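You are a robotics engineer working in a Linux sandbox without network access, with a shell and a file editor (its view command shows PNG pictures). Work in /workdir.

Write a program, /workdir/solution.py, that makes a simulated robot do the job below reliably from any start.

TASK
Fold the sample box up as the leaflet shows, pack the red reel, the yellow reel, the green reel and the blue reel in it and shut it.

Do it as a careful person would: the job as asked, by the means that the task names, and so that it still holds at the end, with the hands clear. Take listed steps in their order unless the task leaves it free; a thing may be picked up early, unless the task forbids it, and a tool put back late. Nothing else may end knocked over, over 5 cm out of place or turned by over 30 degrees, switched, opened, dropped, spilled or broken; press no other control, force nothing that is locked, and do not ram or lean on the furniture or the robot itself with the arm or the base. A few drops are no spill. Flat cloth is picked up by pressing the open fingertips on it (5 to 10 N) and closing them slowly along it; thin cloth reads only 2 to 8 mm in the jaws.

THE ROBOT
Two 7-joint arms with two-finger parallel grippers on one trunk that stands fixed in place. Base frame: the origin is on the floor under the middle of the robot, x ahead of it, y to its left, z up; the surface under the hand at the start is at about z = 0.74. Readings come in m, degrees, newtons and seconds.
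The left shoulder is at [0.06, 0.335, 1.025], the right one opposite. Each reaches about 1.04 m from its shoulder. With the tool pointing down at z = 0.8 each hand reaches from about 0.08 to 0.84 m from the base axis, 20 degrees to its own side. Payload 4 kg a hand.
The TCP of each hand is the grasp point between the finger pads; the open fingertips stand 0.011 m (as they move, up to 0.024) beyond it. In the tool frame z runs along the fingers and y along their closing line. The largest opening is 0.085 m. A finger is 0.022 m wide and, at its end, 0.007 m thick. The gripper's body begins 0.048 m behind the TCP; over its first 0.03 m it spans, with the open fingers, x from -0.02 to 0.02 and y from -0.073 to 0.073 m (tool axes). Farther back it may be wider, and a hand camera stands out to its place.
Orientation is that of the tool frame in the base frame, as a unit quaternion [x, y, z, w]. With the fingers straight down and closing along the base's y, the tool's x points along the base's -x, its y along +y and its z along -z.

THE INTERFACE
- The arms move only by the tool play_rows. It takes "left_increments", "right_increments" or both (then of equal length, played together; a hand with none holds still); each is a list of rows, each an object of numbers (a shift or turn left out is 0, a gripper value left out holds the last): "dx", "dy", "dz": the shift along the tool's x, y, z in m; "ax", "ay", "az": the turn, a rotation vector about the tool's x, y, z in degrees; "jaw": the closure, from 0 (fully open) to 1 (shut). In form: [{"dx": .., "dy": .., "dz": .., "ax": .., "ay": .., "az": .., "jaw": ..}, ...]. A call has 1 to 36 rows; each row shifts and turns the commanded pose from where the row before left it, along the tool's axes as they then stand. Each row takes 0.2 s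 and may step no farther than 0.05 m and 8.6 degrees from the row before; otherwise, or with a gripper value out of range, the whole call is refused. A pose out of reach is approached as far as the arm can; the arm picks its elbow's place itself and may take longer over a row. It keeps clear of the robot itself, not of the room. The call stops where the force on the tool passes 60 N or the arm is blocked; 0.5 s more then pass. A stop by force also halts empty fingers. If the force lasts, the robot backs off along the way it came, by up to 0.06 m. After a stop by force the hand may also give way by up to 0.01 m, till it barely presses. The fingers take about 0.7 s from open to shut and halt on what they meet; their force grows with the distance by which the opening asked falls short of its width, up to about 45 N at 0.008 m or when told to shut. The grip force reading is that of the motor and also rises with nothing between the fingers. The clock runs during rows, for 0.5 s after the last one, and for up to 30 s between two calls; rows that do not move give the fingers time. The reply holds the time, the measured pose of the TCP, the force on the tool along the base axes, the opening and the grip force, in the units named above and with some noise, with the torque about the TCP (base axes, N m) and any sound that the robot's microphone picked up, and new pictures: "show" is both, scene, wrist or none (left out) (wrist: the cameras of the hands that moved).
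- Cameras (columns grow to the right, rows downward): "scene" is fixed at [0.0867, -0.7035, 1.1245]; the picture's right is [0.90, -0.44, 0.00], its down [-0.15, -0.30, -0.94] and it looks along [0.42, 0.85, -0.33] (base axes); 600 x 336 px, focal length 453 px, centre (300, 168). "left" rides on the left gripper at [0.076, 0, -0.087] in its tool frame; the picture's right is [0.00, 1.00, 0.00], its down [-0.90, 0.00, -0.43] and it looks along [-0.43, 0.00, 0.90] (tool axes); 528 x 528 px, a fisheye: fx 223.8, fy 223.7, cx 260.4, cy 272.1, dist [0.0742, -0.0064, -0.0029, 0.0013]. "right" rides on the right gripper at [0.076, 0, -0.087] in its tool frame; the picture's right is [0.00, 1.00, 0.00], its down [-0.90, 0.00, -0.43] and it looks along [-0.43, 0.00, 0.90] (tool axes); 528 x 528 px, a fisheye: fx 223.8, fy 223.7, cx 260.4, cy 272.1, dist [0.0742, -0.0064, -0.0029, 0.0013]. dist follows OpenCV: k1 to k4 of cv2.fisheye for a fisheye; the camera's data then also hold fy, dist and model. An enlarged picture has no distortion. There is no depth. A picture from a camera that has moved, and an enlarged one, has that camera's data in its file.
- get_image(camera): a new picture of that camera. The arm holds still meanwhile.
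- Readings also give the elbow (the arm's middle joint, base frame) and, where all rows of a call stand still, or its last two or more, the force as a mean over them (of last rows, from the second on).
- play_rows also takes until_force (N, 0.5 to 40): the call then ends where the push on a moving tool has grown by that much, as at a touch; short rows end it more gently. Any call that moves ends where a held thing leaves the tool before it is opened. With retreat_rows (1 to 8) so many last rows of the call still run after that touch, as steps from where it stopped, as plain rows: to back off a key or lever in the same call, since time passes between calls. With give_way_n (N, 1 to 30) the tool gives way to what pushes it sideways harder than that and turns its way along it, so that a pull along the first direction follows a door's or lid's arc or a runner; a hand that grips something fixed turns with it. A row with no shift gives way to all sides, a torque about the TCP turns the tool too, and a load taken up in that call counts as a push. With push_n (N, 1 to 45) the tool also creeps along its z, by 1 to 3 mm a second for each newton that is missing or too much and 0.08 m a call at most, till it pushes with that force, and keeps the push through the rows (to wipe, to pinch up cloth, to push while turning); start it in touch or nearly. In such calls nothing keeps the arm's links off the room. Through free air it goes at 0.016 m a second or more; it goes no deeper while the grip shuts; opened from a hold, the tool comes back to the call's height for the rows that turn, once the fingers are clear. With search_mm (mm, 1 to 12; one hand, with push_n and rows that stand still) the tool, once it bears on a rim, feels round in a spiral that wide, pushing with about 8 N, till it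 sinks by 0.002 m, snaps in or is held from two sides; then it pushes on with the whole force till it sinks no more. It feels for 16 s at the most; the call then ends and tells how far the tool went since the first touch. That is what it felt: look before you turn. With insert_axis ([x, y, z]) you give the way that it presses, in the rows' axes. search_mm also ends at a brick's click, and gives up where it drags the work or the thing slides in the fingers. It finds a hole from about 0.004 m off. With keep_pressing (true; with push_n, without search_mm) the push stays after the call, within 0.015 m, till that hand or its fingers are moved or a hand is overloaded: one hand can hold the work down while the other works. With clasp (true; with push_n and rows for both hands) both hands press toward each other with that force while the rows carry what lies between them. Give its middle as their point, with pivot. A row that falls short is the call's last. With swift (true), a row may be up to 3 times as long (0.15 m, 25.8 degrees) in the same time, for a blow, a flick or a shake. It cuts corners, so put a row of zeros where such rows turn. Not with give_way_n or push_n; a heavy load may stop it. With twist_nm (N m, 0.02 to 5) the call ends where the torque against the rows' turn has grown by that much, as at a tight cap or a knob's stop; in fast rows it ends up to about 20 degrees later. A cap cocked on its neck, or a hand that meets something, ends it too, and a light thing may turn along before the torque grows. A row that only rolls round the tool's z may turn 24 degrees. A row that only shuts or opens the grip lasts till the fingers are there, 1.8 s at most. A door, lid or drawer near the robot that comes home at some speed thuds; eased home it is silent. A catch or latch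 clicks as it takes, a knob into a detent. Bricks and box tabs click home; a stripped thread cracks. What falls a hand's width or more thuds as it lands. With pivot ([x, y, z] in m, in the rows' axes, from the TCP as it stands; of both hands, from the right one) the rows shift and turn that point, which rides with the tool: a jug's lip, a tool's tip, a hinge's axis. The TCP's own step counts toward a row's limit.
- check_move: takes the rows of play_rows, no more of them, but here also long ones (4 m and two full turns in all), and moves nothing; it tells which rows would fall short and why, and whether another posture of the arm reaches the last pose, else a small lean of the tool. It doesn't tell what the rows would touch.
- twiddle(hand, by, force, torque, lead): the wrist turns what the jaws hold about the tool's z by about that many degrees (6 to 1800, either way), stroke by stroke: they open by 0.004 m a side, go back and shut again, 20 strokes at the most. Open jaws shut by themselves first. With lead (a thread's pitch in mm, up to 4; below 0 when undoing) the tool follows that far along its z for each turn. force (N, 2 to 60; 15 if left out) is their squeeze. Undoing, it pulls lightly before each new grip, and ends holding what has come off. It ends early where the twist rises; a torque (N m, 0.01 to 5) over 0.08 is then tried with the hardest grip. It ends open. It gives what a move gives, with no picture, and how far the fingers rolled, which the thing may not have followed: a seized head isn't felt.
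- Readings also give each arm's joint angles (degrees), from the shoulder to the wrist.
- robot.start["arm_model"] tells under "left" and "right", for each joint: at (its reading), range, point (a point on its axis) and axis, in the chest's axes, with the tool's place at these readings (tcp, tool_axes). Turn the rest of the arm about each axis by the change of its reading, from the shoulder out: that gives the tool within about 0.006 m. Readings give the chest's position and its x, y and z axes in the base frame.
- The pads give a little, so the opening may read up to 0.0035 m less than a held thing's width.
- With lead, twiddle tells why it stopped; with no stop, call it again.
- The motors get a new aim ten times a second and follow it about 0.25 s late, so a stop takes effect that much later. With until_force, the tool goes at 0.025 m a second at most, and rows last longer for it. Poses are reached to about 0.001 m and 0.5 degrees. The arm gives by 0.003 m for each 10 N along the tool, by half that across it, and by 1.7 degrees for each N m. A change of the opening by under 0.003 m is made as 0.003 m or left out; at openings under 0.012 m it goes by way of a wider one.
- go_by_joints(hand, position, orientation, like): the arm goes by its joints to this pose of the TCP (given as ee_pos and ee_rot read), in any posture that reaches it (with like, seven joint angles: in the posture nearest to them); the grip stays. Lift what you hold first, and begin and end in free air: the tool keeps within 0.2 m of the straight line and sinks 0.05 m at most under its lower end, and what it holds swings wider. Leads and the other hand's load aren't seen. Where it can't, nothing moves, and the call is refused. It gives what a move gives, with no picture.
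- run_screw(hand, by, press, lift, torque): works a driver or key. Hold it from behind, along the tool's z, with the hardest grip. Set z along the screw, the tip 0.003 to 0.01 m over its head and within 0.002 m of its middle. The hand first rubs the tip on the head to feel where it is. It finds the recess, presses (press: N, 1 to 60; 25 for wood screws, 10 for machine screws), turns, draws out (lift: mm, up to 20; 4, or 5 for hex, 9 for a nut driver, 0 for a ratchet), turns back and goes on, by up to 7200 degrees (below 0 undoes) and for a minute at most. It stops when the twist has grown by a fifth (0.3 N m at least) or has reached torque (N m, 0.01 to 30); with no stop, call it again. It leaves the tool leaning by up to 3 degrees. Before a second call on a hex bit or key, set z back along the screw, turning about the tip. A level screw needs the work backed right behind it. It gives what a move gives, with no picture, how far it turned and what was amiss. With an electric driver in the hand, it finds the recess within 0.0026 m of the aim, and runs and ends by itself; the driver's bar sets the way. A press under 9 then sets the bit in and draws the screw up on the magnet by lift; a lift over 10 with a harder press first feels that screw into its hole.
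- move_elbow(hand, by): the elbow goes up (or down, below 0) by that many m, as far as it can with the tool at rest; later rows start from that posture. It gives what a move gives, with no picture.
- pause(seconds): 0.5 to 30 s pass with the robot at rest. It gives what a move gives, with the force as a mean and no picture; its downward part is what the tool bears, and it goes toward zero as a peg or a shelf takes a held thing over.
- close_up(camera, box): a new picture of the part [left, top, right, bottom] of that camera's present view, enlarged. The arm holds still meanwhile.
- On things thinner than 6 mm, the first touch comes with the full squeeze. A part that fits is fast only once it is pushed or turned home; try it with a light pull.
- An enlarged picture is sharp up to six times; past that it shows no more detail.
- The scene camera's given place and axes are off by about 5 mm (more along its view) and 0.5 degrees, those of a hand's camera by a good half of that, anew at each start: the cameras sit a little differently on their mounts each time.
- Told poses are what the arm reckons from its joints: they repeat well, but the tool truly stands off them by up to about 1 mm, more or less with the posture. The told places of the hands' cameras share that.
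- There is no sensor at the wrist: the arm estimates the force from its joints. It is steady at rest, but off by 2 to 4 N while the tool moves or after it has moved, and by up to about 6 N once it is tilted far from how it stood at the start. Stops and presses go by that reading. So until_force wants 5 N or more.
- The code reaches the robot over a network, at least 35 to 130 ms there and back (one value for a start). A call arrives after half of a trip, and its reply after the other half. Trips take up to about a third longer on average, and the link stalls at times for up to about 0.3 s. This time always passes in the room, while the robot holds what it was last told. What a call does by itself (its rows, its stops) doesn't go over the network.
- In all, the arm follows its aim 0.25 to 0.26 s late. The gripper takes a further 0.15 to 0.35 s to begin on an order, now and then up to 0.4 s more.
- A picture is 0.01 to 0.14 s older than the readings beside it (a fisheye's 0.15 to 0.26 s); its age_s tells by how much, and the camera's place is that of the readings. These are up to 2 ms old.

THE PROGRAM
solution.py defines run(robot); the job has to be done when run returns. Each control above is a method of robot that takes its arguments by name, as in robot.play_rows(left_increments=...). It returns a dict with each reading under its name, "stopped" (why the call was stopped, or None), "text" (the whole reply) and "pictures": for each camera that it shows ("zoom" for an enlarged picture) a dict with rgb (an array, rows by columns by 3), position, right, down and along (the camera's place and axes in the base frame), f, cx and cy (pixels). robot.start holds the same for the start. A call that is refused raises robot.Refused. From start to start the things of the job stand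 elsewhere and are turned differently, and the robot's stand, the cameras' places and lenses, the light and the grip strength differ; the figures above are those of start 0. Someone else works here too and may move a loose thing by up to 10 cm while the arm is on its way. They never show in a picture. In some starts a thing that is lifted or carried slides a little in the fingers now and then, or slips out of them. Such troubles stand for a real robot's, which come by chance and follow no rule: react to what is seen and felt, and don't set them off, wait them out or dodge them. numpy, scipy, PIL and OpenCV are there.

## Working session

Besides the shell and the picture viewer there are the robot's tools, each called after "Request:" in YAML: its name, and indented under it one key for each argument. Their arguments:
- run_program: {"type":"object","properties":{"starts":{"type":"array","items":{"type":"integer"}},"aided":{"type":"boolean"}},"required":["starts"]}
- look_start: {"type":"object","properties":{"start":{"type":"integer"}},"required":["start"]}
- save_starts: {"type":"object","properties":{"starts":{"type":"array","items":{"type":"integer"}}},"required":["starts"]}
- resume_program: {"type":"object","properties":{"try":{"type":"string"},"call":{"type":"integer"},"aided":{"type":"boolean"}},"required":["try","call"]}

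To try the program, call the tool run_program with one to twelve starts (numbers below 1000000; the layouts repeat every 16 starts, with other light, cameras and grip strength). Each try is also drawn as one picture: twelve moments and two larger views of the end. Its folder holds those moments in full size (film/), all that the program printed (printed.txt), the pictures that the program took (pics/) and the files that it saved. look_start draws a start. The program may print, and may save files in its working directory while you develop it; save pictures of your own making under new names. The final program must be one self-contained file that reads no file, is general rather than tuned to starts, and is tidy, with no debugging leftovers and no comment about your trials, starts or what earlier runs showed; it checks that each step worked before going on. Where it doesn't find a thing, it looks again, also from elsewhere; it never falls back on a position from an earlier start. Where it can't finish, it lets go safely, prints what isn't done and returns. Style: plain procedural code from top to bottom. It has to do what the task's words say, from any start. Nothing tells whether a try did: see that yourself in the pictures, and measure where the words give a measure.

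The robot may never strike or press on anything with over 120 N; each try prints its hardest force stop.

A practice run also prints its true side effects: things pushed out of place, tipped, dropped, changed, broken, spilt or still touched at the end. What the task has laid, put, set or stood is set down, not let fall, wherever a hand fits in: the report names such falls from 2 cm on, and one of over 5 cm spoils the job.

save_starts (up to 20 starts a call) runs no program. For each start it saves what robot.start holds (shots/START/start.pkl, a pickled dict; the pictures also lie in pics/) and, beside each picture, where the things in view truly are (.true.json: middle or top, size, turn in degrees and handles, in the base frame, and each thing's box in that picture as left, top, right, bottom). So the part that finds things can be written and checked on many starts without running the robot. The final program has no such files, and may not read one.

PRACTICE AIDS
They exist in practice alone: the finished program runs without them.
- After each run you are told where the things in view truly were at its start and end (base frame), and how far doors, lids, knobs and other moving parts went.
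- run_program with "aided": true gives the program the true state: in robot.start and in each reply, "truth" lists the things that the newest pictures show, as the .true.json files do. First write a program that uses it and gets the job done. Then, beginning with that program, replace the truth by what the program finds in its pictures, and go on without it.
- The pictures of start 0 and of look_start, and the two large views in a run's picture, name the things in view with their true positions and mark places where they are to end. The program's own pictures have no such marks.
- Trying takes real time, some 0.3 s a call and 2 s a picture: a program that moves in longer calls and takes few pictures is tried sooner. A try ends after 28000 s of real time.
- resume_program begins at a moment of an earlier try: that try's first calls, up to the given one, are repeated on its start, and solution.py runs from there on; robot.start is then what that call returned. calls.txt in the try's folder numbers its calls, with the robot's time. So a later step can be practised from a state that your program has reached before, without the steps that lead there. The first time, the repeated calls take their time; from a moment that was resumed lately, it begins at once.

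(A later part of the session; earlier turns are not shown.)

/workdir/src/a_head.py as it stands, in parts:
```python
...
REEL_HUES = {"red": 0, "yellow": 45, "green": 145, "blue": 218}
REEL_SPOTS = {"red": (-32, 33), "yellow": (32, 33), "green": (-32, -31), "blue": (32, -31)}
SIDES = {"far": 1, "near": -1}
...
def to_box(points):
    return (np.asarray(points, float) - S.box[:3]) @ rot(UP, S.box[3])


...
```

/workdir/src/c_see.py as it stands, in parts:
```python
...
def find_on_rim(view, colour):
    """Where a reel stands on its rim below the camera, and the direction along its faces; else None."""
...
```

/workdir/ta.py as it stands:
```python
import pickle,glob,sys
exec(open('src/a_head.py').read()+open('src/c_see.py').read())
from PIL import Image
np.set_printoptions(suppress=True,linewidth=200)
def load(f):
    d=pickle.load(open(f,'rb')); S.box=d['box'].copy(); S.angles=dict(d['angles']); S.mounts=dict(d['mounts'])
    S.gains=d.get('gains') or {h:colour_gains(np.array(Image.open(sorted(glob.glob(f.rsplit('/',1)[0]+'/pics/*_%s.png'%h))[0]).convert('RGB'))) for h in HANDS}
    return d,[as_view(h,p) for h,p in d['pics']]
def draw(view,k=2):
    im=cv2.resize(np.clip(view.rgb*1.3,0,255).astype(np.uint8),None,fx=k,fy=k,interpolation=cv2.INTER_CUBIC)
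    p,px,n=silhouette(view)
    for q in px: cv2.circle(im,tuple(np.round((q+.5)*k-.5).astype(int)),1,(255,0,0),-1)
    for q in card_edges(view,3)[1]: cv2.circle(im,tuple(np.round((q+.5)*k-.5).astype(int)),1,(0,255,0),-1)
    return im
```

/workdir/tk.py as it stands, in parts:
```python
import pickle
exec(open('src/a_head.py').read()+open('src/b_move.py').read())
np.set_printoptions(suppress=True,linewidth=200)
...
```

Request:
resume_program:
  try: "067_start25"
  call: 293
  aided: true

```text
start 25: the program ran to its end; ended at 1345 s after 288 calls; force stops 0; side effects: none; picture: runs/073_start25/film.png
truly, at the start (base frame, m): sample box middle [0.435, -0.053, 0.741], turned 30.0 degrees; red reel middle [0.658, 0.192, 0.751], turned -110.0 degrees; sample box inside top [0.434, -0.052, 0.743], turned 30.0 degrees; yellow reel middle [0.7, 0.026, 0.751], turned -130.0 degrees; green reel middle [0.721, -0.059, 0.751], turned -78.0 degrees; blue reel middle [0.715, -0.171, 0.751], turned -72.0 degrees; sample box wall top middle [0.507, -0.177, 0.741], turned to -0.0 degrees (shut 90.0, open 0.0); sample box inner wall middle [0.521, -0.2, 0.741], turned to -0.0 degrees (shut 90.0, open 0.0); sample box front wall middle [0.494, -0.153, 0.741], turned to -0.0 degrees (shut 90.0, open 0.0); sample box left front ear middle [0.399, -0.211, 0.741], turned to -0.0 degrees (shut 90.0, open 0.0); sample box right front ear middle [0.59, -0.099, 0.741], turned to -0.0 degrees (shut 90.0, open 0.0); alcohol bottle middle [0.425, -0.345, 0.783], turned -90.0 degrees; sample box right back ear middle [0.473, 0.102, 0.741], turned to 0.0 degrees (shut 90.0, open 0.0); sample box right lid wing middle [0.406, 0.195, 0.741], turned to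 0.0 degrees (shut 90.0, open 0.0); sample box left side middle [0.34, -0.109, 0.741], turned to 0.0 degrees (shut 90.0, open 0.0); sample box right side middle [0.531, 0.002, 0.741], turned to 0.0 degrees (shut 90.0, open 0.0)
truly, at the end (base frame, m): sample box middle [0.461, -0.105, 0.741], turned 29.0 degrees; red reel middle [0.402, -0.101, 0.754], turned -142.0 degrees; sample box inside top [0.46, -0.104, 0.743], turned 29.0 degrees; yellow reel middle [0.472, -0.062, 0.754], turned 97.0 degrees; green reel middle [0.446, -0.149, 0.754], turned -135.0 degrees; blue reel middle [0.503, -0.117, 0.754], turned 148.0 degrees; sample box right side middle [0.536, -0.063, 0.766], turned to 90.6 degrees (shut 90.0, open 0.0); sample box wall top middle [0.504, -0.182, 0.79], turned to 90.3 degrees (shut 90.0, open 0.0); sample box right back ear middle [0.468, 0.002, 0.765], turned to 86.1 degrees (shut 90.0, open 0.0); sample box inner wall middle [0.502, -0.179, 0.766], turned to 88.8 degrees (shut 90.0, open 0.0); sample box front wall middle [0.506, -0.185, 0.766], turned to 89.4 degrees (shut 90.0, open 0.0); teal caddy middle [0.595, -0.415, 0.753], turned -90.0 degrees; sample box right lid wing middle [0.432, 0.109, 0.828], turned to 95.4 degrees (shut 90.0, open 0.0); sample box back wall middle [0.406, -0.008, 0.754], turned to 31.6 degrees (shut 90.0, open 0.0); sample box left side middle [0.386, -0.148, 0.766], turned to 91.2 degrees (shut 90.0, open 0.0); sample box left back ear middle [0.365, -0.056, 0.765], turned to 87.0 degrees (shut 90.0, open 0.0)
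truly, parts that move: sample box wall top turns from 90 (shut) to 0 (open) degrees: -0 at the start, -0 to 90.3 on the way, 90.3 at the end; sample box inner wall turns from 90 (shut) to 0 (open) degrees: -0 at the start, -0 to 88.8 on the way, 88.8 at the end; sample box front wall turns from 90 (shut) to 0 (open) degrees: -0 at the start, -0 to 89.4 on the way, 89.4 at the end; sample box left front ear turns from 90 (shut) to 0 (open) degrees: -0 at the start, -0 to 89.6 on the way, 89.6 at the end; sample box right front ear turns from 90 (shut) to 0 (open) degrees: -0 at the start, -0 to 89.6 on the way, 89.6 at the end; sample box right back ear turns from 90 (shut) to 0 (open) degrees: 0 at the start, 0 to 86.1 on the way, 86.1 at the end; sample box right lid wing turns from 90 (shut) to 0 (open) degrees: 0 at the start, 0 to 95.4 on the way, 95.4 at the end; sample box left side turns from 90 (shut) to 0 (open) degrees: 0 at the start, 0 to 91.2 on the way, 91.2 at the end
setback: test drop
setback: test drop
setback: test drop
setback: test drop
The box is folded, packed and shut.
```

```bash
cd /workdir && ./lp 073 | grep -v "^   reels"
```

```text
== pack_reels t=689
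   grasp red left [315. 160.] turn 0 lean 0 cost 0.0 [185. 160.]
grip red L(317.0 157.7 3.1) F(1 1 2) j6=63 sw=35 w54 box(463 -104 741 30) FWG=95 FLAP=76 WT=90 NWG=94 FBE=86 FW=89 IW=89 BW=32 FS=
TEST DROP red 112
SETBACK test drop
   grasp red right [121.  31.] turn 0 lean 0 cost 0.0 [121.  31.]
grip red R(111.2 37.9 2.6) F(-1 -0 3) j6=55 sw=29 w53 box(461 -105 741 29) NFE=90 NS=91
   place red [ -32.   33. -179.] turn 0 cost 0.0
down R(-32.6 32.8 5.7) F(-0 1 2) j6=37 sw=23 w53
   grasp yellow left [272.  -3.] turn 0 lean 5 cost 1.0 [185.  -3.]
grip yellow L(273.5 -3.0 4.1) F(1 1 1) j6=69 sw=39 w54 FFE=90
TEST DROP yellow 64
SETBACK test drop
faces R(40.6 45.7 28.9) F(-0 0 2) j6=51 sw=31 w22
tipped R(135.7 0.2 27.5) F(-3 -1 7) j6=64 sw=37 w22
   grasp yellow right [131. -25.] turn 0 lean 0 cost 0.0 [131. -25.]
grip yellow R(131.2 -24.5 3.5) F(-1 0 4) j6=58 sw=31 w54
   place yellow [  32.   33. -179.] turn 0 cost 0.0
down R(32.5 33.3 6.4) F(-2 1 6) j6=46 sw=28 w54
   grasp green right [247. -89.] turn 0 lean 5 cost 1.0 [185. -89.]
grip green R(249.5 -89.8 3.6) F(-1 1 3) j6=69 sw=35 w54
TEST DROP green 107
SETBACK test drop
   grasp green right [179. -39.] turn 0 lean 0 cost 0.0 [179. -39.]
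grip green R(179.6 -40.2 3.0) F(0 1 3) j6=65 sw=31 w54
   place green [ -32.  -31. -224.] turn -45 cost 2.0
down R(-32.4 -31.0 5.7) F(-1 -0 5) j6=33 sw=15 w54
   grasp blue right [ 192. -181.] turn 0 lean 0 cost 0.0 [ 185. -181.]
grip blue R(191.7 -182.7 3.3) F(-1 1 2) j6=71 sw=32 w54
TEST DROP blue 69
SETBACK test drop
faces R(46.4 -33.0 28.7) F(-2 -0 3) j6=52 sw=29 w22
tipped R(135.3 0.0 27.4) F(-3 -0 6) j6=64 sw=33 w22
   grasp blue right [145. -24.] turn 0 lean 0 cost 0.0 [145. -24.]
grip blue R(146.8 -24.9 3.2) F(-1 -1 2) j6=59 sw=29 w54
   place blue [  32.  -31. -224.] turn -45 cost 1.9
down R(32.5 -30.9 6.2) F(-1 -1 3) j6=41 sw=16 w54
DONE {'FWG': 95.4, 'FLAP': 75.6, 'LID': -1.3, 'WT': 90.3, 'NWG': 93.7, 'FBE': 86.1, 'FW': 89.4, 'IW': 88.8, 'BW': 31.6, 'FS': 90.6
```

```bash
cd /workdir && sed -n 6,32p runs/073_start25/log.txt | cut -c1-150; cat > tq.py <<'E'
exec(open('ta.py').read())
VERBOSE=True
fs=sorted(glob.glob('runs/073_start25/d0*.pkl'))[4:16]
W=Image.new('RGB',(1560,520))
for i,f in enumerate(fs):
    d,vs=load(f); v=vs[-1]
    if 'inspect' in f: print(f[-16:],find_on_rim(v,'red'), np.round(to_box(np.array(d['things']['red reel']['centre'])*1000)))
    W.paste(Image.fromarray(v.lens['rgb']).crop((110,60,410,360)).resize((260,260)),(i%6*260,i//6*260))
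W.save('v1.png')
E
python tq.py
```

```text
grip red L(317.0 157.7 3.1) F(1 1 2) j6=63 sw=35 w54 box(463 -104 741 30) FWG=95 FLAP=76 WT=90 NWG=94 FBE=86 FW=89 IW=89 BW=32 FS=91
carry L(184.6 32.8 34.6) F(-0 3 -0) j6=69 sw=39 w54 NBE=87
look fit 229/266 1.09 err(-1.1 -1.1 -0.2)  
carry L(112.3 33.5 63.9) F(2 -0 -0) j6=68 sw=38 w54
TEST DROP red 112
SETBACK test drop
   reels y(273 -1)e(-0.3 0.0) g(250 -85)e(-0.3 1.0) b(189 -180)e(-0.3 0.5)
   reels r(122 33)e(10.3 -2.4) y(272 -1)e(-1.2 -0.6) g(250 -86)e(0.3 0.4) b(190 -179)e(0.3 1.4)
   grasp red right [121.  31.] turn 0 lean 0 cost 0.0 [121.  31.]
   reels r(117 38)e(2.9 1.8) y(271 -4)e(-1.6 0.3) g(249 -88)e(-0.1 1.3) b(188 -181)e(-0.1 2.3)
   reels r(111 37)e(-1.9 -1.6)
grip red R(111.2 37.9 2.6) F(-1 -0 3) j6=55 sw=29 w53 box(461 -105 741 29) NFE=90 NS=91
carry R(185.1 33.2 34.9) F(-2 -0 -1) j6=69 sw=32 w53
look fit 274/284 0.41 err(-0.7 -1.7 -0.2)  
carry R(31.9 33.2 38.0) F(-2 0 -1) j6=49 sw=27 w53
   place red [ -32.   33. -179.] turn 0 cost 0.0
carry R(-31.8 32.7 38.0) F(-0 2 -1) j6=41 sw=24 w53
down R(-32.6 32.8 5.7) F(-0 1 2) j6=37 sw=23 w53
   reels r(-49 32)e(0.1 -0.9)
   grasp yellow left [272.  -3.] turn 0 lean 5 cost 1.0 [185.  -3.]
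   reels y(273 -4)e(-0.4 -0.9) g(251 -88)e(1.1 0.1) b(191 -182)e(1.1 1.1)
   reels y(273 -3)e(-0.5 0.0) g(251 -87)e(1.0 1.0)
grip yellow L(273.5 -3.0 4.1) F(1 1 1) j6=69 sw=39 w54 FFE=90
carry L(184.5 33.8 38.8) F(2 -0 -2) j6=69 sw=38 w54
look fit 244/280 1.07 err(-1.9 -1.2 0.6)  
carry L(64.0 33.9 67.6) F(3 -0 -2) j6=65 sw=36 w54
TEST DROP yellow 64
     rim red left [114.  39.  55.  38.  94.]
d005_inspect.pkl (114.12831115722656, 39.409080505371094, 94.2413239479065) [114.  40.  27.]
     rim red left [113.  39.  55.  42.  99.]
     rim red left [-183. -249.   47.   16.   49.]
d006_inspect.pkl None [114.  40.  27.]
     rim red left [113.  39.  56.  50. 106.]
d007_inspect.pkl None [114.  40.  27.]
     rim red left [112.  40.  55.  33.  90.]
d008_inspect.pkl None [114.  40.  27.]
     rim red left [114.  39.  57.  48. 106.]
d009_inspect.pkl None [114.  40.  27.]
     rim red left [114.  40.  59.  50.  61.]
d010_inspect.pkl None [114.  40.  27.]
```

View /workdir/v1.png

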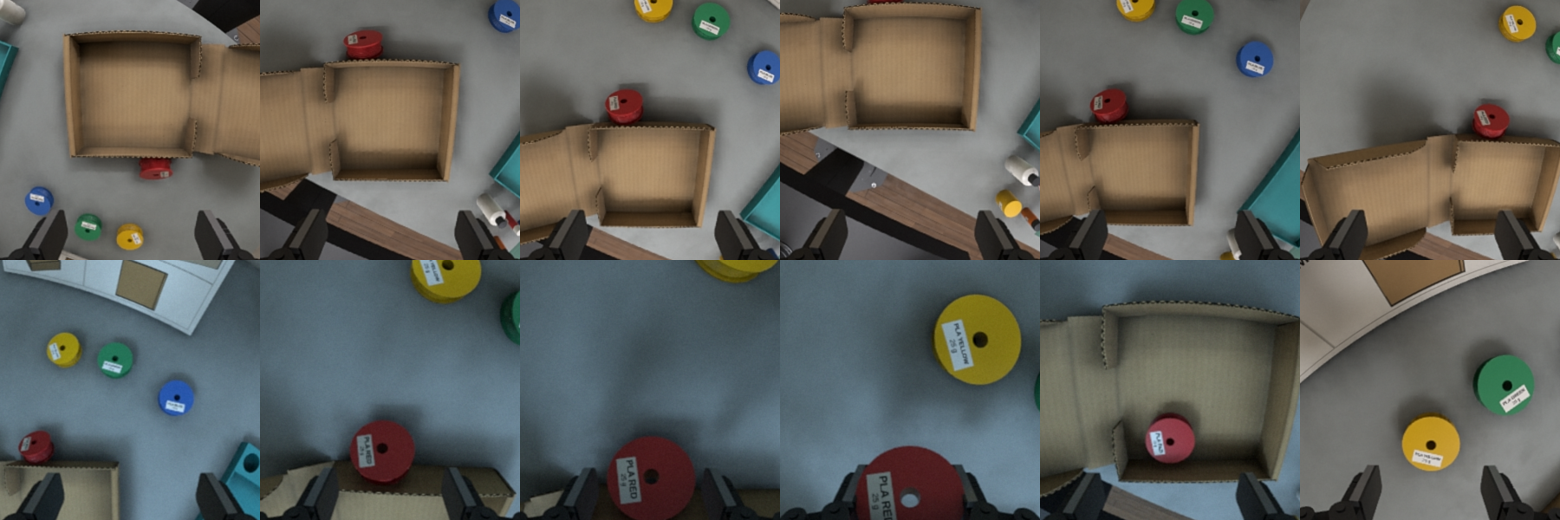

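```bash
cd /workdir && python - <<'E'
def sub(p,*pairs):
    s=open(p).read()
    for a,b in pairs:
        assert s.count(a)==1,(p,a,s.count(a))
        s=s.replace(a,b)
    open(p,'w').write(s)
sub('src/a_head.py',('''REEL_SPOTS = {''','''# In the order of packing; coming in over the far side, no reel passes over another.
REEL_SPOTS = {'''))
E
./mk2 final && awk 'length>120{print FILENAME": "FNR": "length}' solution.py; rm -rf src_bak_074; cp -r src src_bak_074
```

```text
(no output)
```

Request:
run_program:
  starts: [208,209,210,211,212,213,214,215,216,217,218,219]

```text
start 208: the program ran to its end; ended at 900 s after 397 calls; force stops 0; side effects: none; picture: runs/074_start208/film.png
truly, at the start (base frame, m): sample box middle [0.367, -0.054, 0.741], turned 9.0 degrees; red reel middle [0.508, 0.183, 0.751], turned 90.0 degrees; sample box inside top [0.366, -0.052, 0.743], turned 9.0 degrees; yellow reel middle [0.581, 0.046, 0.751], turned -98.0 degrees; green reel middle [0.58, -0.049, 0.751], turned 155.0 degrees; blue reel middle [0.583, -0.174, 0.751], turned 90.0 degrees; sample box right lid wing middle [0.428, 0.189, 0.741], turned to 0.0 degrees (shut 90.0, open 0.0); sample box right back ear middle [0.457, 0.078, 0.741], turned to 0.0 degrees (shut 90.0, open 0.0); sample box right front ear middle [0.495, -0.152, 0.741], turned to -0.0 degrees (shut 90.0, open 0.0); sample box lid middle [0.33, 0.169, 0.741], turned to 0.0 degrees (shut 90.0, open 0.0); sample box lid flap middle [0.312, 0.274, 0.741], turned to 0.0 degrees (shut 90.0, open 0.0); sample box inner wall middle [0.394, -0.222, 0.741], turned to 0.0 degrees (shut 90.0, open 0.0); sample box wall top middle [0.39, -0.195, 0.741], turned to -0.0 degrees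 (shut 90.0, open 0.0); sample box front wall middle [0.385, -0.168, 0.741], turned to -0.0 degrees (shut 90.0, open 0.0); sample box back wall middle [0.348, 0.06, 0.741], turned to -0.0 degrees (shut 90.0, open 0.0); alcohol bottle middle [0.325, -0.345, 0.783], turned -90.0 degrees
truly, at the end (base frame, m): sample box middle [0.367, -0.071, 0.741], turned 9.0 degrees; sample box inside top [0.366, -0.07, 0.743], turned 9.0 degrees; sample box left lid wing middle [0.286, -0.08, 0.768], turned to 93.0 degrees (shut 90.0, open 0.0); sample box lid middle [0.366, -0.064, 0.787], turned to 94.1 degrees (shut 90.0, open 0.0); sample box left side middle [0.281, -0.085, 0.766], turned to 89.8 degrees (shut 90.0, open 0.0); sample box wall top middle [0.381, -0.159, 0.79], turned to 90.3 degrees (shut 90.0, open 0.0); alcohol bottle middle [0.325, -0.345, 0.783], turned -90.0 degrees; sample box left front ear middle [0.325, -0.168, 0.766], turned to 89.6 degrees (shut 90.0, open 0.0); sample box front wall middle [0.382, -0.162, 0.766], turned to 89.4 degrees (shut 90.0, open 0.0); sample box inner wall middle [0.381, -0.155, 0.766], turned to 88.9 degrees (shut 90.0, open 0.0); sample box lid flap middle [0.38, -0.15, 0.765], turned to 85.7 degrees (shut 90.0, open 0.0); teal caddy middle [0.495, -0.415, 0.753], turned -90.0 degrees; sample box right lid wing middle [0.445, -0.054, 0.768], turned to 96.1 degrees (shut 90.0, open 0.0); sample box right side middle [0.452, -0.057, 0.766], turned to 90.2 degrees (shut 90.0, open 0.0); needle case middle [0.325, -0.415, 0.775], turned -90.0 degrees; grease pot middle [0.26, -0.379, 0.763], turned -90.0 degrees
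truly, parts that move: sample box right lid wing turns from 90 (shut) to 0 (open) degrees: 0 at the start, 0 to 161 on the way, 96.1 at the end; sample box right back ear turns from 90 (shut) to 0 (open) degrees: 0 at the start, -55.3 to 143.5 on the way, 89.4 at the end; sample box right front ear turns from 90 (shut) to 0 (open) degrees: -0 at the start, -55.3 to 149.7 on the way, 89.6 at the end; sample box lid turns from 90 (shut) to 0 (open) degrees: 0 at the start, -1.1 to 94.1 on the way, 94.1 at the end; sample box lid flap turns from 90 (shut) to 0 (open) degrees: 0 at the start, 0 to 126 on the way, 85.7 at the end; sample box inner wall turns from 90 (shut) to 0 (open) degrees: 0 at the start, 0 to 109.1 on the way, 88.9 at the end; sample box wall top turns from 90 (shut) to 0 (open) degrees: -0 at the start, -0 to 98.3 on the way, 90.3 at the end; sample box front wall turns from 90 (shut) to 0 (open) degrees: -0 at the start, -0.1 to 90.6 on the way, 89.4 at the end
The box is folded, packed and shut.

start 209: the program ran to its end; ended at 940 s after 394 calls; force stops 0; side effects: none; picture: runs/074_start209/film.png
truly, at the start (base frame, m): sample box middle [0.427, 0.02, 0.741], turned -11.0 degrees; red reel middle [0.677, 0.248, 0.751], turned 167.0 degrees; sample box inside top [0.427, 0.021, 0.743], turned -11.0 degrees; yellow reel middle [0.658, 0.148, 0.751], turned -145.0 degrees; green reel middle [0.641, 0.023, 0.751], turned -56.0 degrees; blue reel middle [0.652, -0.067, 0.751], turned 68.0 degrees; sample box lid flap middle [0.489, 0.346, 0.741], turned to 0.0 degrees (shut 90.0, open 0.0); sample box lid middle [0.47, 0.242, 0.741], turned to 0.0 degrees (shut 90.0, open 0.0); sample box right lid wing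 middle [0.569, 0.226, 0.741], turned to 0.0 degrees (shut 90.0, open 0.0); sample box left lid wing middle [0.371, 0.264, 0.741], turned to 0.0 degrees (shut 90.0, open 0.0); sample box front wall middle [0.405, -0.094, 0.741], turned to -0.0 degrees (shut 90.0, open 0.0); sample box wall top middle [0.4, -0.121, 0.741], turned to -0.0 degrees (shut 90.0, open 0.0); sample box right front ear middle [0.513, -0.117, 0.741], turned to -0.0 degrees (shut 90.0, open 0.0); sample box inner wall middle [0.395, -0.147, 0.741], turned to 0.0 degrees (shut 90.0, open 0.0); sample box back wall middle [0.449, 0.133, 0.741], turned to -0.0 degrees (shut 90.0, open 0.0); sample box right side middle [0.536, -0.001, 0.741], turned to 0.0 degrees (shut 90.0, open 0.0)
truly, at the end (base frame, m): sample box middle [0.413, -0.039, 0.741], turned -12.0 degrees; sample box inside top [0.413, -0.038, 0.743], turned -12.0 degrees; alcohol bottle middle [0.375, -0.295, 0.783], turned -90.0 degrees; sample box left lid wing middle [0.335, -0.019, 0.769], turned to 94.1 degrees (shut 90.0, open 0.0); sample box lid middle [0.414, -0.032, 0.788], turned to 93.6 degrees (shut 90.0, open 0.0); sample box left side middle [0.328, -0.022, 0.766], turned to 89.7 degrees (shut 90.0, open 0.0); needle case middle [0.375, -0.365, 0.775], turned -90.0 degrees; sample box back wall middle [0.432, 0.051, 0.766], turned to 87.5 degrees (shut 90.0, open 0.0); sample box wall top middle [0.395, -0.126, 0.789], turned to 90.8 degrees (shut 90.0, open 0.0); grease pot middle [0.31, -0.329, 0.763], turned -90.0 degrees; sample box front wall middle [0.394, -0.129, 0.766], turned to 89.4 degrees (shut 90.0, open 0.0); sample box inner wall middle [0.396, -0.122, 0.766], turned to 88.4 degrees (shut 90.0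, open 0.0); sample box lid flap middle [0.397, -0.118, 0.767], turned to 86.0 degrees (shut 90.0, open 0.0); oil dropper middle [0.375, -0.43, 0.779], turned -90.0 degrees; sample box right lid wing middle [0.492, -0.051, 0.769], turned to 95.9 degrees (shut 90.0, open 0.0); nozzle tube middle [0.31, -0.401, 0.77], turned -90.0 degrees
truly, parts that move: sample box lid flap turns from 90 (shut) to 0 (open) degrees: 0 at the start, 0 to 126.1 on the way, 86 at the end; sample box lid turns from 90 (shut) to 0 (open) degrees: 0 at the start, -1.1 to 93.6 on the way, 93.6 at the end; sample box right lid wing turns from 90 (shut) to 0 (open) degrees: 0 at the start, 0 to 160.7 on the way, 95.9 at the end; sample box left lid wing turns from 90 (shut) to 0 (open) degrees: 0 at the start, 0 to 157.8 on the way, 94.1 at the end; sample box front wall turns from 90 (shut) to 0 (open) degrees: -0 at the start, -0.1 to 90.6 on the way, 89.4 at the end; sample box wall top turns from 90 (shut) to 0 (open) degrees: -0 at the start, -0 to 98.5 on the way, 90.8 at the end; sample box right front ear turns from 90 (shut) to 0 (open) degrees: -0 at the start, -71.7 to 145.6 on the way, 89.6 at the end; sample box inner wall turns from 90 (shut) to 0 (open) degrees: 0 at the start, 0 to 106.8 on the way, 88.4 at the end
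The box is folded, packed and shut.

start 210: the program ran to its end; ended at 887 s after 385 calls; force stops 0; side effects: none; picture: runs/074_start210/film.png
truly, at the start (base frame, m): sample box middle [0.358, 0.0, 0.741], turned -4.0 degrees; red reel middle [0.584, 0.208, 0.751], turned 168.0 degrees; sample box inside top [0.358, 0.002, 0.743], turned -4.0 degrees; yellow reel middle [0.64, 0.115, 0.751], turned 159.0 degrees; green reel middle [0.606, -0.054, 0.751], turned -44.0 degrees; blue reel middle [0.558, -0.195, 0.751], turned -69.0 degrees; sample box right front ear middle [0.46, -0.125, 0.741], turned to -0.0 degrees (shut 90.0, open 0.0); sample box right lid wing middle [0.474, 0.222, 0.741], turned to 0.0 degrees (shut 90.0, open 0.0); sample box inner wall middle [0.346, -0.17, 0.741], turned to 0.0 degrees (shut 90.0, open 0.0); sample box wall top middle [0.348, -0.143, 0.741], turned to -0.0 degrees (shut 90.0, open 0.0); alcohol bottle middle [0.325, -0.345, 0.783], turned -90.0 degrees; sample box front wall middle [0.35, -0.115, 0.741], turned to -0.0 degrees (shut 90.0, open 0.0); sample box right back ear middle [0.476, 0.107, 0.741], turned to 0.0 degrees (shut 90.0, open 0.0); teal caddy middle [0.495, -0.415, 0.753], turned -90.0 degrees; sample box lid middle [0.374, 0.226, 0.741], turned to 0.0 degrees (shut 90.0, open 0.0); sample box right side middle [0.468, -0.008, 0.741], turned to 0.0 degrees (shut 90.0, open 0.0)
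truly, at the end (base frame, m): sample box middle [0.355, 0.004, 0.741], turned -5.0 degrees; sample box inside top [0.355, 0.005, 0.743], turned -5.0 degrees; sample box left lid wing middle [0.275, 0.015, 0.771], turned to 92.2 degrees (shut 90.0, open 0.0); sample box lid middle [0.356, 0.011, 0.79], turned to 92.6 degrees (shut 90.0, open 0.0); sample box left side middle [0.269, 0.012, 0.766], turned to 90.0 degrees (shut 90.0, open 0.0); sample box back wall middle [0.364, 0.096, 0.766], turned to 87.4 degrees (shut 90.0, open 0.0); sample box wall top middle [0.347, -0.084, 0.789], turned to 91.2 degrees (shut 90.0, open 0.0); alcohol bottle middle [0.325, -0.345, 0.783], turned -90.0 degrees; sample box front wall middle [0.347, -0.088, 0.766], turned to 89.4 degrees (shut 90.0, open 0.0); sample box lid flap middle [0.348, -0.076, 0.77], turned to 87.0 degrees (shut 90.0, open 0.0); sample box inner wall middle [0.348, -0.081, 0.766], turned to 87.9 degrees (shut 90.0, open 0.0); sample box right lid wing middle [0.435, 0.0, 0.771], turned to 96.1 degrees (shut 90.0, open 0.0); sample box right side middle [0.441, -0.004, 0.766], turned to 91.1 degrees (shut 90.0, open 0.0); needle case middle [0.325, -0.415, 0.775], turned -90.0 degrees; grease pot middle [0.26, -0.379, 0.763], turned -90.0 degrees; teal caddy middle [0.495, -0.415, 0.753], turned -90.0 degrees
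truly, parts that move: sample box right front ear turns from 90 (shut) to 0 (open) degrees: -0 at the start, -68.2 to 147.2 on the way, 89.6 at the end; sample box right lid wing turns from 90 (shut) to 0 (open) degrees: 0 at the start, 0 to 163 on the way, 96.1 at the end; sample box inner wall turns from 90 (shut) to 0 (open) degrees: 0 at the start, 0 to 109.1 on the way, 87.9 at the end; sample box wall top turns from 90 (shut) to 0 (open) degrees: -0 at the start, -0 to 98.6 on the way, 91.2 at the end; sample box front wall turns from 90 (shut) to 0 (open) degrees: -0 at the start, -0 to 90.6 on the way, 89.4 at the end; sample box right back ear turns from 90 (shut) to 0 (open) degrees: 0 at the start, -68.2 to 145.5 on the way, 89.5 at the end; sample box lid turns from 90 (shut) to 0 (open) degrees: 0 at the start, -1.2 to 92.6 on the way, 92.6 at the end; sample box right side turns from 90 (shut) to 0 (open) degrees: 0 at the start, 0 to 157.6 on the way, 91.1 at the end
The box is folded, packed and shut.

start 211: the program ran to its end; ended at 956 s after 404 calls; force stops 0; side effects: none; picture: runs/074_start211/film.png
truly, at the start (base frame, m): sample box middle [0.434, 0.025, 0.741], turned 11.0 degrees; red reel middle [0.67, 0.212, 0.751], turned 172.0 degrees; sample box inside top [0.434, 0.026, 0.743], turned 11.0 degrees; yellow reel middle [0.678, 0.049, 0.751], turned -103.0 degrees; green reel middle [0.711, -0.079, 0.751], turned 58.0 degrees; blue reel middle [0.728, -0.227, 0.751], turned 155.0 degrees; alcohol bottle middle [0.425, -0.345, 0.783], turned -90.0 degrees; sample box inner wall middle [0.466, -0.143, 0.741], turned to 0.0 degrees (shut 90.0, open 0.0); sample box wall top middle [0.461, -0.116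, 0.741], turned to -0.0 degrees (shut 90.0, open 0.0); sample box front wall middle [0.456, -0.089, 0.741], turned to -0.0 degrees (shut 90.0, open 0.0); sample box right back ear middle [0.521, 0.158, 0.741], turned to 0.0 degrees (shut 90.0, open 0.0); needle case middle [0.425, -0.415, 0.775], turned -90.0 degrees; sample box right front ear middle [0.565, -0.07, 0.741], turned to -0.0 degrees (shut 90.0, open 0.0); sample box right lid wing middle [0.49, 0.269, 0.741], turned to 0.0 degrees (shut 90.0, open 0.0); sample box back wall middle [0.413, 0.138, 0.741], turned to -0.0 degrees (shut 90.0, open 0.0); grease pot middle [0.36, -0.379, 0.763], turned -90.0 degrees
truly, at the end (base frame, m): sample box middle [0.441, -0.024, 0.741], turned 10.0 degrees; sample box inside top [0.441, -0.022, 0.743], turned 10.0 degrees; sample box left lid wing middle [0.361, -0.033, 0.769], turned to 92.4 degrees (shut 90.0, open 0.0); sample box lid middle [0.44, -0.017, 0.788], turned to 93.8 degrees (shut 90.0, open 0.0); sample box left side middle [0.356, -0.038, 0.766], turned to 90.0 degrees (shut 90.0, open 0.0); sample box back wall middle [0.426, 0.068, 0.766], turned to 87.5 degrees (shut 90.0, open 0.0); sample box wall top middle [0.456, -0.111, 0.79], turned to 88.9 degrees (shut 90.0, open 0.0); alcohol bottle middle [0.425, -0.345, 0.783], turned -90.0 degrees; sample box front wall middle [0.457, -0.114, 0.766], turned to 89.4 degrees (shut 90.0, open 0.0); sample box inner wall middle [0.455, -0.107, 0.766], turned to 90.3 degrees (shut 90.0, open 0.0); sample box right lid wing middle [0.52, -0.006, 0.769], turned to 95.8 degrees (shut 90.0, open 0.0); sample box right side middle [0.526, -0.009, 0.766], turned to 90.5 degrees (shut 90.0, open 0.0); needle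 case middle [0.425, -0.415, 0.775], turned -90.0 degrees; teal caddy middle [0.595, -0.415, 0.753], turned -90.0 degrees; grease pot middle [0.36, -0.379, 0.763], turned -90.0 degrees; oil dropper middle [0.425, -0.48, 0.779], turned -90.0 degrees
truly, parts that move: sample box inner wall turns from 90 (shut) to 0 (open) degrees: 0 at the start, 0 to 109.7 on the way, 90.3 at the end; sample box wall top turns from 90 (shut) to 0 (open) degrees: -0 at the start, -0 to 98.5 on the way, 88.9 at the end; sample box front wall turns from 90 (shut) to 0 (open) degrees: -0 at the start, -0 to 90.6 on the way, 89.4 at the end; sample box right back ear turns from 90 (shut) to 0 (open) degrees: 0 at the start, -58.3 to 145.4 on the way, 89.4 at the end; sample box right front ear turns from 90 (shut) to 0 (open) degrees: -0 at the start, -58.3 to 147.3 on the way, 89.6 at the end; sample box right lid wing turns from 90 (shut) to 0 (open) degrees: 0 at the start, 0 to 160.6 on the way, 95.8 at the end; sample box back wall turns from 90 (shut) to 0 (open) degrees: -0 at the start, -0.2 to 90.5 on the way, 87.5 at the end; sample box lid turns from 90 (shut) to 0 (open) degrees: 0 at the start, -1.2 to 93.8 on the way, 93.8 at the end
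The box is folded, packed and shut.

start 212: the program ran to its end; ended at 897 s after 388 calls; force stops 0; side effects: none; picture: runs/074_start212/film.png
truly, at the start (base frame, m): sample box middle [0.389, -0.105, 0.741], turned 13.0 degrees; red reel middle [0.565, 0.143, 0.751], turned -115.0 degrees; sample box inside top [0.389, -0.104, 0.743], turned 13.0 degrees; yellow reel middle [0.671, 0.136, 0.751], turned 32.0 degrees; green reel middle [0.614, 0.029, 0.751], turned -52.0 degrees; blue reel middle [0.622, -0.132, 0.751], turned -41.0 degrees; sample box right lid wing middle [0.437, 0.141, 0.741], turned to 0.0 degrees (shut 90.0, open 0.0); sample box right back ear middle [0.472, 0.032, 0.741], turned to 0.0 degrees (shut 90.0, open 0.0); sample box lid middle [0.339, 0.115, 0.741], turned to 0.0 degrees (shut 90.0, open 0.0); sample box lid flap middle [0.316, 0.219, 0.741], turned to 0.0 degrees (shut 90.0, open 0.0); sample box inner wall middle [0.427, -0.271, 0.741], turned to 0.0 degrees (shut 90.0, open 0.0); sample box wall top middle [0.421, -0.245, 0.741], turned to -0.0 degrees (shut 90.0, open 0.0); sample box right front ear middle [0.523, -0.195, 0.741], turned to -0.0 degrees (shut 90.0, open 0.0); sample box front wall middle [0.415, -0.218, 0.741], turned to -0.0 degrees (shut 90.0, open 0.0); sample box back wall middle [0.364, 0.008, 0.741], turned to -0.0 degrees (shut 90.0, open 0.0); alcohol bottle middle [0.375, -0.395, 0.783], turned -90.0 degrees
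truly, at the end (base frame, m): sample box middle [0.388, -0.105, 0.741], turned 12.0 degrees; sample box inside top [0.387, -0.103, 0.743], turned 12.0 degrees; sample box left lid wing middle [0.307, -0.117, 0.769], turned to 93.5 degrees (shut 90.0, open 0.0); sample box lid middle [0.386, -0.098, 0.787], turned to 93.8 degrees (shut 90.0, open 0.0); sample box left side middle [0.303, -0.122, 0.766], turned to 90.1 degrees (shut 90.0, open 0.0); sample box back wall middle [0.369, -0.014, 0.766], turned to 87.5 degrees (shut 90.0, open 0.0); sample box wall top middle [0.405, -0.192, 0.79], turned to 90.2 degrees (shut 90.0, open 0.0); alcohol bottle middle [0.375, -0.395, 0.783], turned -90.0 degrees; sample box front wall middle [0.406, -0.195, 0.766], turned to 89.4 degrees (shut 90.0, open 0.0); sample box inner wall middle [0.405, -0.188, 0.766], turned to 89.0 degrees (shut 90.0, open 0.0); sample box right lid wing middle [0.465, -0.085, 0.769], turned to 96.0 degrees (shut 90.0, open 0.0); sample box right side middle [0.472, -0.088, 0.766], turned to 90.9 degrees (shut 90.0, open 0.0); needle case middle [0.375, -0.465, 0.775], turned -90.0 degrees; teal caddy middle [0.545, -0.465, 0.753], turned -90.0 degrees; grease pot middle [0.31, -0.429, 0.763], turned -90.0 degrees; oil dropper middle [0.375, -0.53, 0.779], turned -90.0 degrees
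truly, parts that move: sample box right lid wing turns from 90 (shut) to 0 (open) degrees: 0 at the start, 0 to 160.9 on the way, 96 at the end; sample box right back ear turns from 90 (shut) to 0 (open) degrees: 0 at the start, -58.7 to 145.3 on the way, 89.5 at the end; sample box lid turns from 90 (shut) to 0 (open) degrees: 0 at the start, -1.3 to 93.8 on the way, 93.8 at the end; sample box lid flap turns from 90 (shut) to 0 (open) degrees: 0 at the start, 0 to 124.6 on the way, 85.9 at the end; sample box inner wall turns from 90 (shut) to 0 (open) degrees: 0 at the start, 0 to 108.9 on the way, 89 at the end; sample box wall top turns from 90 (shut) to 0 (open) degrees: -0 at the start, -0 to 98.4 on the way, 90.2 at the end; sample box right front ear turns from 90 (shut) to 0 (open) degrees: -0 at the start, -58.8 to 148.6 on the way, 89.6 at the end; sample box front wall turns from 90 (shut) to 0 (open) degrees: -0 at the start, -0.1 to 90.6 on the way, 89.4 at the end
The box is folded, packed and shut.

start 213: the program ran to its end; ended at 874 s after 393 calls; force stops 0; side effects: none; picture: runs/074_start213/film.png
truly, at the start (base frame, m): sample box middle [0.366, -0.037, 0.741], turned 16.0 degrees; red reel middle [0.567, 0.166, 0.751], turned 114.0 degrees; sample box inside top [0.366, -0.035, 0.743], turned 16.0 degrees; yellow reel middle [0.554, 0.064, 0.751], turned -102.0 degrees; green reel middle [0.567, -0.015, 0.751], turned 8.0 degrees; blue reel middle [0.587, -0.145, 0.751], turned -19.0 degrees; sample box right lid wing middle [0.4, 0.211, 0.741], turned to 0.0 degrees (shut 90.0, open 0.0); sample box right back ear middle [0.441, 0.104, 0.741], turned to 0.0 degrees (shut 90.0, open 0.0); sample box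 lid middle [0.304, 0.181, 0.741], turned to 0.0 degrees (shut 90.0, open 0.0); sample box back wall middle [0.334, 0.074, 0.741], turned to -0.0 degrees (shut 90.0, open 0.0); sample box lid flap middle [0.274, 0.282, 0.741], turned to 0.0 degrees (shut 90.0, open 0.0); sample box right side middle [0.473, -0.006, 0.741], turned to 0.0 degrees (shut 90.0, open 0.0); sample box inner wall middle [0.413, -0.2, 0.741], turned to 0.0 degrees (shut 90.0, open 0.0); alcohol bottle middle [0.325, -0.345, 0.783], turned -90.0 degrees; sample box wall top middle [0.406, -0.175, 0.741], turned to -0.0 degrees (shut 90.0, open 0.0); sample box front wall middle [0.398, -0.148, 0.741], turned to -0.0 degrees (shut 90.0, open 0.0)
truly, at the end (base frame, m): sample box middle [0.387, -0.114, 0.741], turned 15.0 degrees; sample box inside top [0.386, -0.113, 0.743], turned 15.0 degrees; sample box left lid wing middle [0.307, -0.131, 0.769], turned to 92.3 degrees (shut 90.0, open 0.0); sample box lid middle [0.385, -0.108, 0.788], turned to 93.8 degrees (shut 90.0, open 0.0); sample box left side middle [0.303, -0.137, 0.766], turned to 89.7 degrees (shut 90.0, open 0.0); sample box back wall middle [0.363, -0.025, 0.766], turned to 87.5 degrees (shut 90.0, open 0.0); sample box wall top middle [0.409, -0.2, 0.79], turned to 90.1 degrees (shut 90.0, open 0.0); teal caddy middle [0.495, -0.415, 0.753], turned -90.0 degrees; sample box front wall middle [0.41, -0.203, 0.766], turned to 89.4 degrees (shut 90.0, open 0.0); sample box inner wall middle [0.408, -0.196, 0.766], turned to 89.0 degrees (shut 90.0, open 0.0); sample box lid flap middle [0.407, -0.192, 0.766], turned to 85.9 degrees (shut 90.0, open 0.0); sample box right lid wing middle [0.463, -0.09, 0.769], turned to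 95.7 degrees (shut 90.0, open 0.0); alcohol bottle middle [0.325, -0.345, 0.783], turned -90.0 degrees; sample box right side middle [0.47, -0.092, 0.766], turned to 89.6 degrees (shut 90.0, open 0.0); needle case middle [0.325, -0.415, 0.775], turned -90.0 degrees; oil dropper middle [0.325, -0.48, 0.779], turned -90.0 degrees
truly, parts that move: sample box right lid wing turns from 90 (shut) to 0 (open) degrees: 0 at the start, 0 to 160.4 on the way, 95.7 at the end; sample box right back ear turns from 90 (shut) to 0 (open) degrees: 0 at the start, -33.1 to 145 on the way, 89.4 at the end; sample box lid turns from 90 (shut) to 0 (open) degrees: 0 at the start, -1.2 to 93.8 on the way, 93.8 at the end; sample box back wall turns from 90 (shut) to 0 (open) degrees: -0 at the start, -0.2 to 90.5 on the way, 87.5 at the end; sample box lid flap turns from 90 (shut) to 0 (open) degrees: 0 at the start, 0 to 128.2 on the way, 85.9 at the end; sample box right side turns from 90 (shut) to 0 (open) degrees: 0 at the start, 0 to 148 on the way, 89.6 at the end; sample box inner wall turns from 90 (shut) to 0 (open) degrees: 0 at the start, 0 to 109.5 on the way, 89 at the end; sample box wall top turns from 90 (shut) to 0 (open) degrees: -0 at the start, -0 to 98.1 on the way, 90.1 at the end
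The box is folded, packed and shut.

start 214: the program ran to its end; ended at 918 s after 384 calls; force stops 0; side effects: none; picture: runs/074_start214/film.png
truly, at the start (base frame, m): sample box middle [0.378, -0.068, 0.741], turned -11.0 degrees; red reel middle [0.603, 0.073, 0.751], turned 157.0 degrees; sample box inside top [0.379, -0.066, 0.743], turned -11.0 degrees; yellow reel middle [0.61, 0.2, 0.751], turned 110.0 degrees; green reel middle [0.59, -0.034, 0.751], turned 73.0 degrees; blue reel middle [0.578, -0.173, 0.751], turned -165.0 degrees; sample box lid flap middle [0.443, 0.258, 0.741], turned to 0.0 degrees (shut 90.0, open 0.0); sample box right lid wing middle [0.522, 0.138, 0.741], turned to 0.0 degrees (shut 90.0, open 0.0); sample box lid middle [0.422, 0.154, 0.741], turned to 0.0 degrees (shut 90.0, open 0.0); sample box right front ear middle [0.464, -0.204, 0.741], turned to -0.0 degrees (shut 90.0, open 0.0); sample box left lid wing middle [0.324, 0.177, 0.741], turned to 0.0 degrees (shut 90.0, open 0.0); alcohol bottle middle [0.325, -0.345, 0.783], turned -90.0 degrees; sample box back wall middle [0.401, 0.046, 0.741], turned to -0.0 degrees (shut 90.0, open 0.0); sample box right back ear middle [0.509, 0.024, 0.741], turned to 0.0 degrees (shut 90.0, open 0.0); sample box wall top middle [0.351, -0.208, 0.741], turned to -0.0 degrees (shut 90.0, open 0.0); sample box inner wall middle [0.346, -0.235, 0.741], turned to 0.0 degrees (shut 90.0, open 0.0)
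truly, at the end (base frame, m): sample box middle [0.377, -0.064, 0.741], turned -12.0 degrees; sample box inside top [0.377, -0.063, 0.743], turned -12.0 degrees; sample box left lid wing middle [0.298, -0.044, 0.77], turned to 92.8 degrees (shut 90.0, open 0.0); sample box lid middle [0.378, -0.057, 0.788], turned to 93.3 degrees (shut 90.0, open 0.0); alcohol bottle middle [0.325, -0.345, 0.783], turned -90.0 degrees; sample box left side middle [0.292, -0.047, 0.766], turned to 89.6 degrees (shut 90.0, open 0.0); sample box back wall middle [0.396, 0.026, 0.766], turned to 87.4 degrees (shut 90.0, open 0.0); needle case middle [0.325, -0.415, 0.775], turned -90.0 degrees; sample box wall top middle [0.359, -0.151, 0.789], turned to 91.1 degrees (shut 90.0, open 0.0); sample box front wall middle [0.358, -0.154, 0.766], turned to 89.4 degrees (shut 90.0, open 0.0); sample box inner wall middle [0.36, -0.147, 0.766], turned to 88.1 degrees (shut 90.0, open 0.0); sample box lid flap middle [0.36, -0.143, 0.768], turned to 86.3 degrees (shut 90.0, open 0.0); grease pot middle [0.26, -0.379, 0.763], turned -90.0 degrees; sample box right side middle [0.461, -0.082, 0.766], turned to 90.1 degrees (shut 90.0, open 0.0); oil dropper middle [0.325, -0.48, 0.779], turned -90.0 degrees; teal caddy middle [0.495, -0.415, 0.753], turned -90.0 degrees
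truly, parts that move: sample box lid flap turns from 90 (shut) to 0 (open) degrees: 0 at the start, 0 to 128.4 on the way, 86.3 at the end; sample box right lid wing turns from 90 (shut) to 0 (open) degrees: 0 at the start, 0 to 161.9 on the way, 96 at the end; sample box lid turns from 90 (shut) to 0 (open) degrees: 0 at the start, -1.2 to 93.3 on the way, 93.3 at the end; sample box right front ear turns from 90 (shut) to 0 (open) degrees: -0 at the start, -54.3 to 147 on the way, 89.6 at the end; sample box left lid wing turns from 90 (shut) to 0 (open) degrees: 0 at the start, 0 to 155.6 on the way, 92.8 at the end; sample box back wall turns from 90 (shut) to 0 (open) degrees: -0 at the start, -0.2 to 90.5 on the way, 87.4 at the end; sample box right back ear turns from 90 (shut) to 0 (open) degrees: 0 at the start, -54.2 to 143.8 on the way, 89.4 at the end; sample box wall top turns from 90 (shut) to 0 (open) degrees: -0 at the start, -0 to 98.3 on the way, 91.1 at the end
The box is folded, packed and shut.

start 215: the program ran to its end; ended at 995 s after 421 calls; force stops 0; side effects: none; picture: runs/074_start215/film.png
truly, at the start (base frame, m): sample box middle [0.371, 0.014, 0.741], turned -8.0 degrees; red reel middle [0.618, 0.178, 0.751], turned 93.0 degrees; sample box inside top [0.372, 0.016, 0.743], turned -8.0 degrees; yellow reel middle [0.621, 0.096, 0.751], turned -72.0 degrees; green reel middle [0.604, -0.005, 0.751], turned 173.0 degrees; blue reel middle [0.554, -0.167, 0.751], turned -87.0 degrees; sample box right front ear middle [0.465, -0.118, 0.741], turned to -0.0 degrees (shut 90.0, open 0.0); sample box front wall middle [0.355, -0.101, 0.741], turned to -0.0 degrees (shut 90.0, open 0.0); sample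 box wall top middle [0.352, -0.128, 0.741], turned to -0.0 degrees (shut 90.0, open 0.0); sample box inner wall middle [0.348, -0.155, 0.741], turned to 0.0 degrees (shut 90.0, open 0.0); sample box back wall middle [0.387, 0.129, 0.741], turned to -0.0 degrees (shut 90.0, open 0.0); sample box right side middle [0.481, -0.001, 0.741], turned to 0.0 degrees (shut 90.0, open 0.0); sample box lid middle [0.402, 0.238, 0.741], turned to 0.0 degrees (shut 90.0, open 0.0); sample box right back ear middle [0.497, 0.113, 0.741], turned to 0.0 degrees (shut 90.0, open 0.0); sample box right lid wing middle [0.502, 0.227, 0.741], turned to 0.0 degrees (shut 90.0, open 0.0); sample box left lid wing middle [0.303, 0.255, 0.741], turned to 0.0 degrees (shut 90.0, open 0.0)
truly, at the end (base frame, m): sample box middle [0.37, -0.004, 0.741], turned -8.0 degrees; sample box inside top [0.37, -0.002, 0.743], turned -8.0 degrees; sample box lid middle [0.371, 0.003, 0.789], turned to 93.0 degrees (shut 90.0, open 0.0); sample box left lid wing middle [0.291, 0.012, 0.77], turned to 93.5 degrees (shut 90.0, open 0.0); sample box left side middle [0.284, 0.009, 0.766], turned to 89.9 degrees (shut 90.0, open 0.0); sample box back wall middle [0.383, 0.088, 0.766], turned to 87.4 degrees (shut 90.0, open 0.0); alcohol bottle middle [0.325, -0.345, 0.783], turned -90.0 degrees; sample box wall top middle [0.357, -0.092, 0.79], turned to 90.5 degrees (shut 90.0, open 0.0); sample box front wall middle [0.357, -0.095, 0.766], turned to 89.4 degrees (shut 90.0, open 0.0); sample box lid flap middle [0.358, -0.083, 0.769], turned to 86.7 degrees (shut 90.0, open 0.0); sample box inner wall middle [0.358, -0.088, 0.766], turned to 88.6 degrees (shut 90.0, open 0.0); sample box right lid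 wing middle [0.45, -0.011, 0.77], turned to 95.4 degrees (shut 90.0, open 0.0); sample box right side middle [0.455, -0.016, 0.766], turned to 91.0 degrees (shut 90.0, open 0.0); needle case middle [0.325, -0.415, 0.775], turned -90.0 degrees; grease pot middle [0.26, -0.379, 0.763], turned -90.0 degrees; teal caddy middle [0.495, -0.415, 0.753], turned -90.0 degrees
truly, parts that move: sample box right front ear turns from 90 (shut) to 0 (open) degrees: -0 at the start, -68.4 to 146.8 on the way, 89.6 at the end; sample box front wall turns from 90 (shut) to 0 (open) degrees: -0 at the start, -0.1 to 90.6 on the way, 89.4 at the end; sample box wall top turns from 90 (shut) to 0 (open) degrees: -0 at the start, -0 to 98.4 on the way, 90.5 at the end; sample box inner wall turns from 90 (shut) to 0 (open) degrees: 0 at the start, 0 to 109.1 on the way, 88.6 at the end; sample box back wall turns from 90 (shut) to 0 (open) degrees: -0 at the start, -0.2 to 90.5 on the way, 87.4 at the end; sample box right side turns from 90 (shut) to 0 (open) degrees: 0 at the start, 0 to 157.7 on the way, 91 at the end; sample box lid turns from 90 (shut) to 0 (open) degrees: 0 at the start, -1.2 to 93 on the way, 93 at the end; sample box right back ear turns from 90 (shut) to 0 (open) degrees: 0 at the start, -68.4 to 145.5 on the way, 89.5 at the end
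setback: the yellow reel is not where it was
The box is folded, packed and shut.

start 216: the program ran to its end; ended at 1007 s after 445 calls; force stops 0; side effects: none; picture: runs/074_start216/film.png
truly, at the start (base frame, m): sample box middle [0.376, -0.035, 0.741], turned 5.0 degrees; red reel middle [0.639, 0.201, 0.751], turned 100.0 degrees; sample box inside top [0.376, -0.033, 0.743], turned 5.0 degrees; yellow reel middle [0.58, -0.24, 0.751], turned -127.0 degrees; green reel middle [0.609, -0.018, 0.751], turned -164.0 degrees; blue reel middle [0.589, -0.099, 0.751], turned 11.0 degrees; sample box right lid wing middle [0.457, 0.203, 0.741], turned to 0.0 degrees (shut 90.0, open 0.0); sample box right back ear middle [0.476, 0.09, 0.741], turned to 0.0 degrees (shut 90.0, open 0.0); sample box lid middle [0.357, 0.191, 0.741], turned to 0.0 degrees (shut 90.0, open 0.0); alcohol bottle middle [0.375, -0.395, 0.783], turned -90.0 degrees; sample box back wall middle [0.366, 0.081, 0.741], turned to -0.0 degrees (shut 90.0, open 0.0); sample box inner wall middle [0.391, -0.204, 0.741], turned to 0.0 degrees (shut 90.0, open 0.0); sample box lid flap middle [0.348, 0.296, 0.741], turned to 0.0 degrees (shut 90.0, open 0.0); sample box wall top middle [0.389, -0.177, 0.741], turned to -0.0 degrees (shut 90.0, open 0.0); sample box right front ear middle [0.497, -0.142, 0.741], turned to -0.0 degrees (shut 90.0, open 0.0); sample box right side middle [0.487, -0.025, 0.741], turned to 0.0 degrees (shut 90.0, open 0.0)
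truly, at the end (base frame, m): sample box middle [0.382, -0.032, 0.741], turned 4.0 degrees; sample box inside top [0.381, -0.03, 0.743], turned 4.0 degrees; sample box left lid wing middle [0.301, -0.034, 0.77], turned to 93.4 degrees (shut 90.0, open 0.0); sample box lid middle [0.381, -0.025, 0.789], turned to 93.1 degrees (shut 90.0, open 0.0); sample box left side middle [0.296, -0.039, 0.766], turned to 91.4 degrees (shut 90.0, open 0.0); sample box back wall middle [0.374, 0.061, 0.766], turned to 87.4 degrees (shut 90.0, open 0.0); sample box wall top middle [0.388, -0.12, 0.79], turned to 90.2 degrees (shut 90.0, open 0.0); sample box front wall middle [0.389, -0.123, 0.766], turned to 89.4 degrees (shut 90.0, open 0.0); alcohol bottle middle [0.375, -0.395, 0.783], turned -90.0 degrees; sample box lid flap middle [0.388, -0.112, 0.768], turned to 86.5 degrees (shut 90.0, open 0.0); sample box inner wall middle [0.388, -0.116, 0.766], turned to 89.0 degrees (shut 90.0, open 0.0); sample box right side middle [0.468, -0.025, 0.766], turned to 89.8 degrees (shut 90.0, open 0.0); needle case middle [0.375, -0.465, 0.775], turned -90.0 degrees; grease pot middle [0.31, -0.429, 0.763], turned -90.0 degrees; teal caddy middle [0.545, -0.465, 0.753], turned -90.0 degrees; oil dropper middle [0.375, -0.53, 0.779], turned -90.0 degrees
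truly, parts that move: sample box right lid wing turns from 90 (shut) to 0 (open) degrees: 0 at the start, 0 to 160.3 on the way, 95.7 at the end; sample box right back ear turns from 90 (shut) to 0 (open) degrees: 0 at the start, -47.4 to 145.5 on the way, 89.4 at the end; sample box lid turns from 90 (shut) to 0 (open) degrees: 0 at the start, -1.9 to 93.1 on the way, 93.1 at the end; sample box back wall turns from 90 (shut) to 0 (open) degrees: -0 at the start, -0.2 to 90.5 on the way, 87.4 at the end; sample box inner wall turns from 90 (shut) to 0 (open) degrees: 0 at the start, 0 to 109.2 on the way, 89 at the end; sample box lid flap turns from 90 (shut) to 0 (open) degrees: 0 at the start, 0 to 128.5 on the way, 86.5 at the end; sample box wall top turns from 90 (shut) to 0 (open) degrees: -0 at the start, -0 to 98.6 on the way, 90.2 at the end; sample box right front ear turns from 90 (shut) to 0 (open) degrees: -0 at the start, -47.5 to 147.3 on the way, 89.6 at the end
setback: the red reel is not where it was
The box is folded, packed and shut.

start 217: the program ran to its end; ended at 896 s after 392 calls; force stops 0; side effects: none; picture: runs/074_start217/film.png
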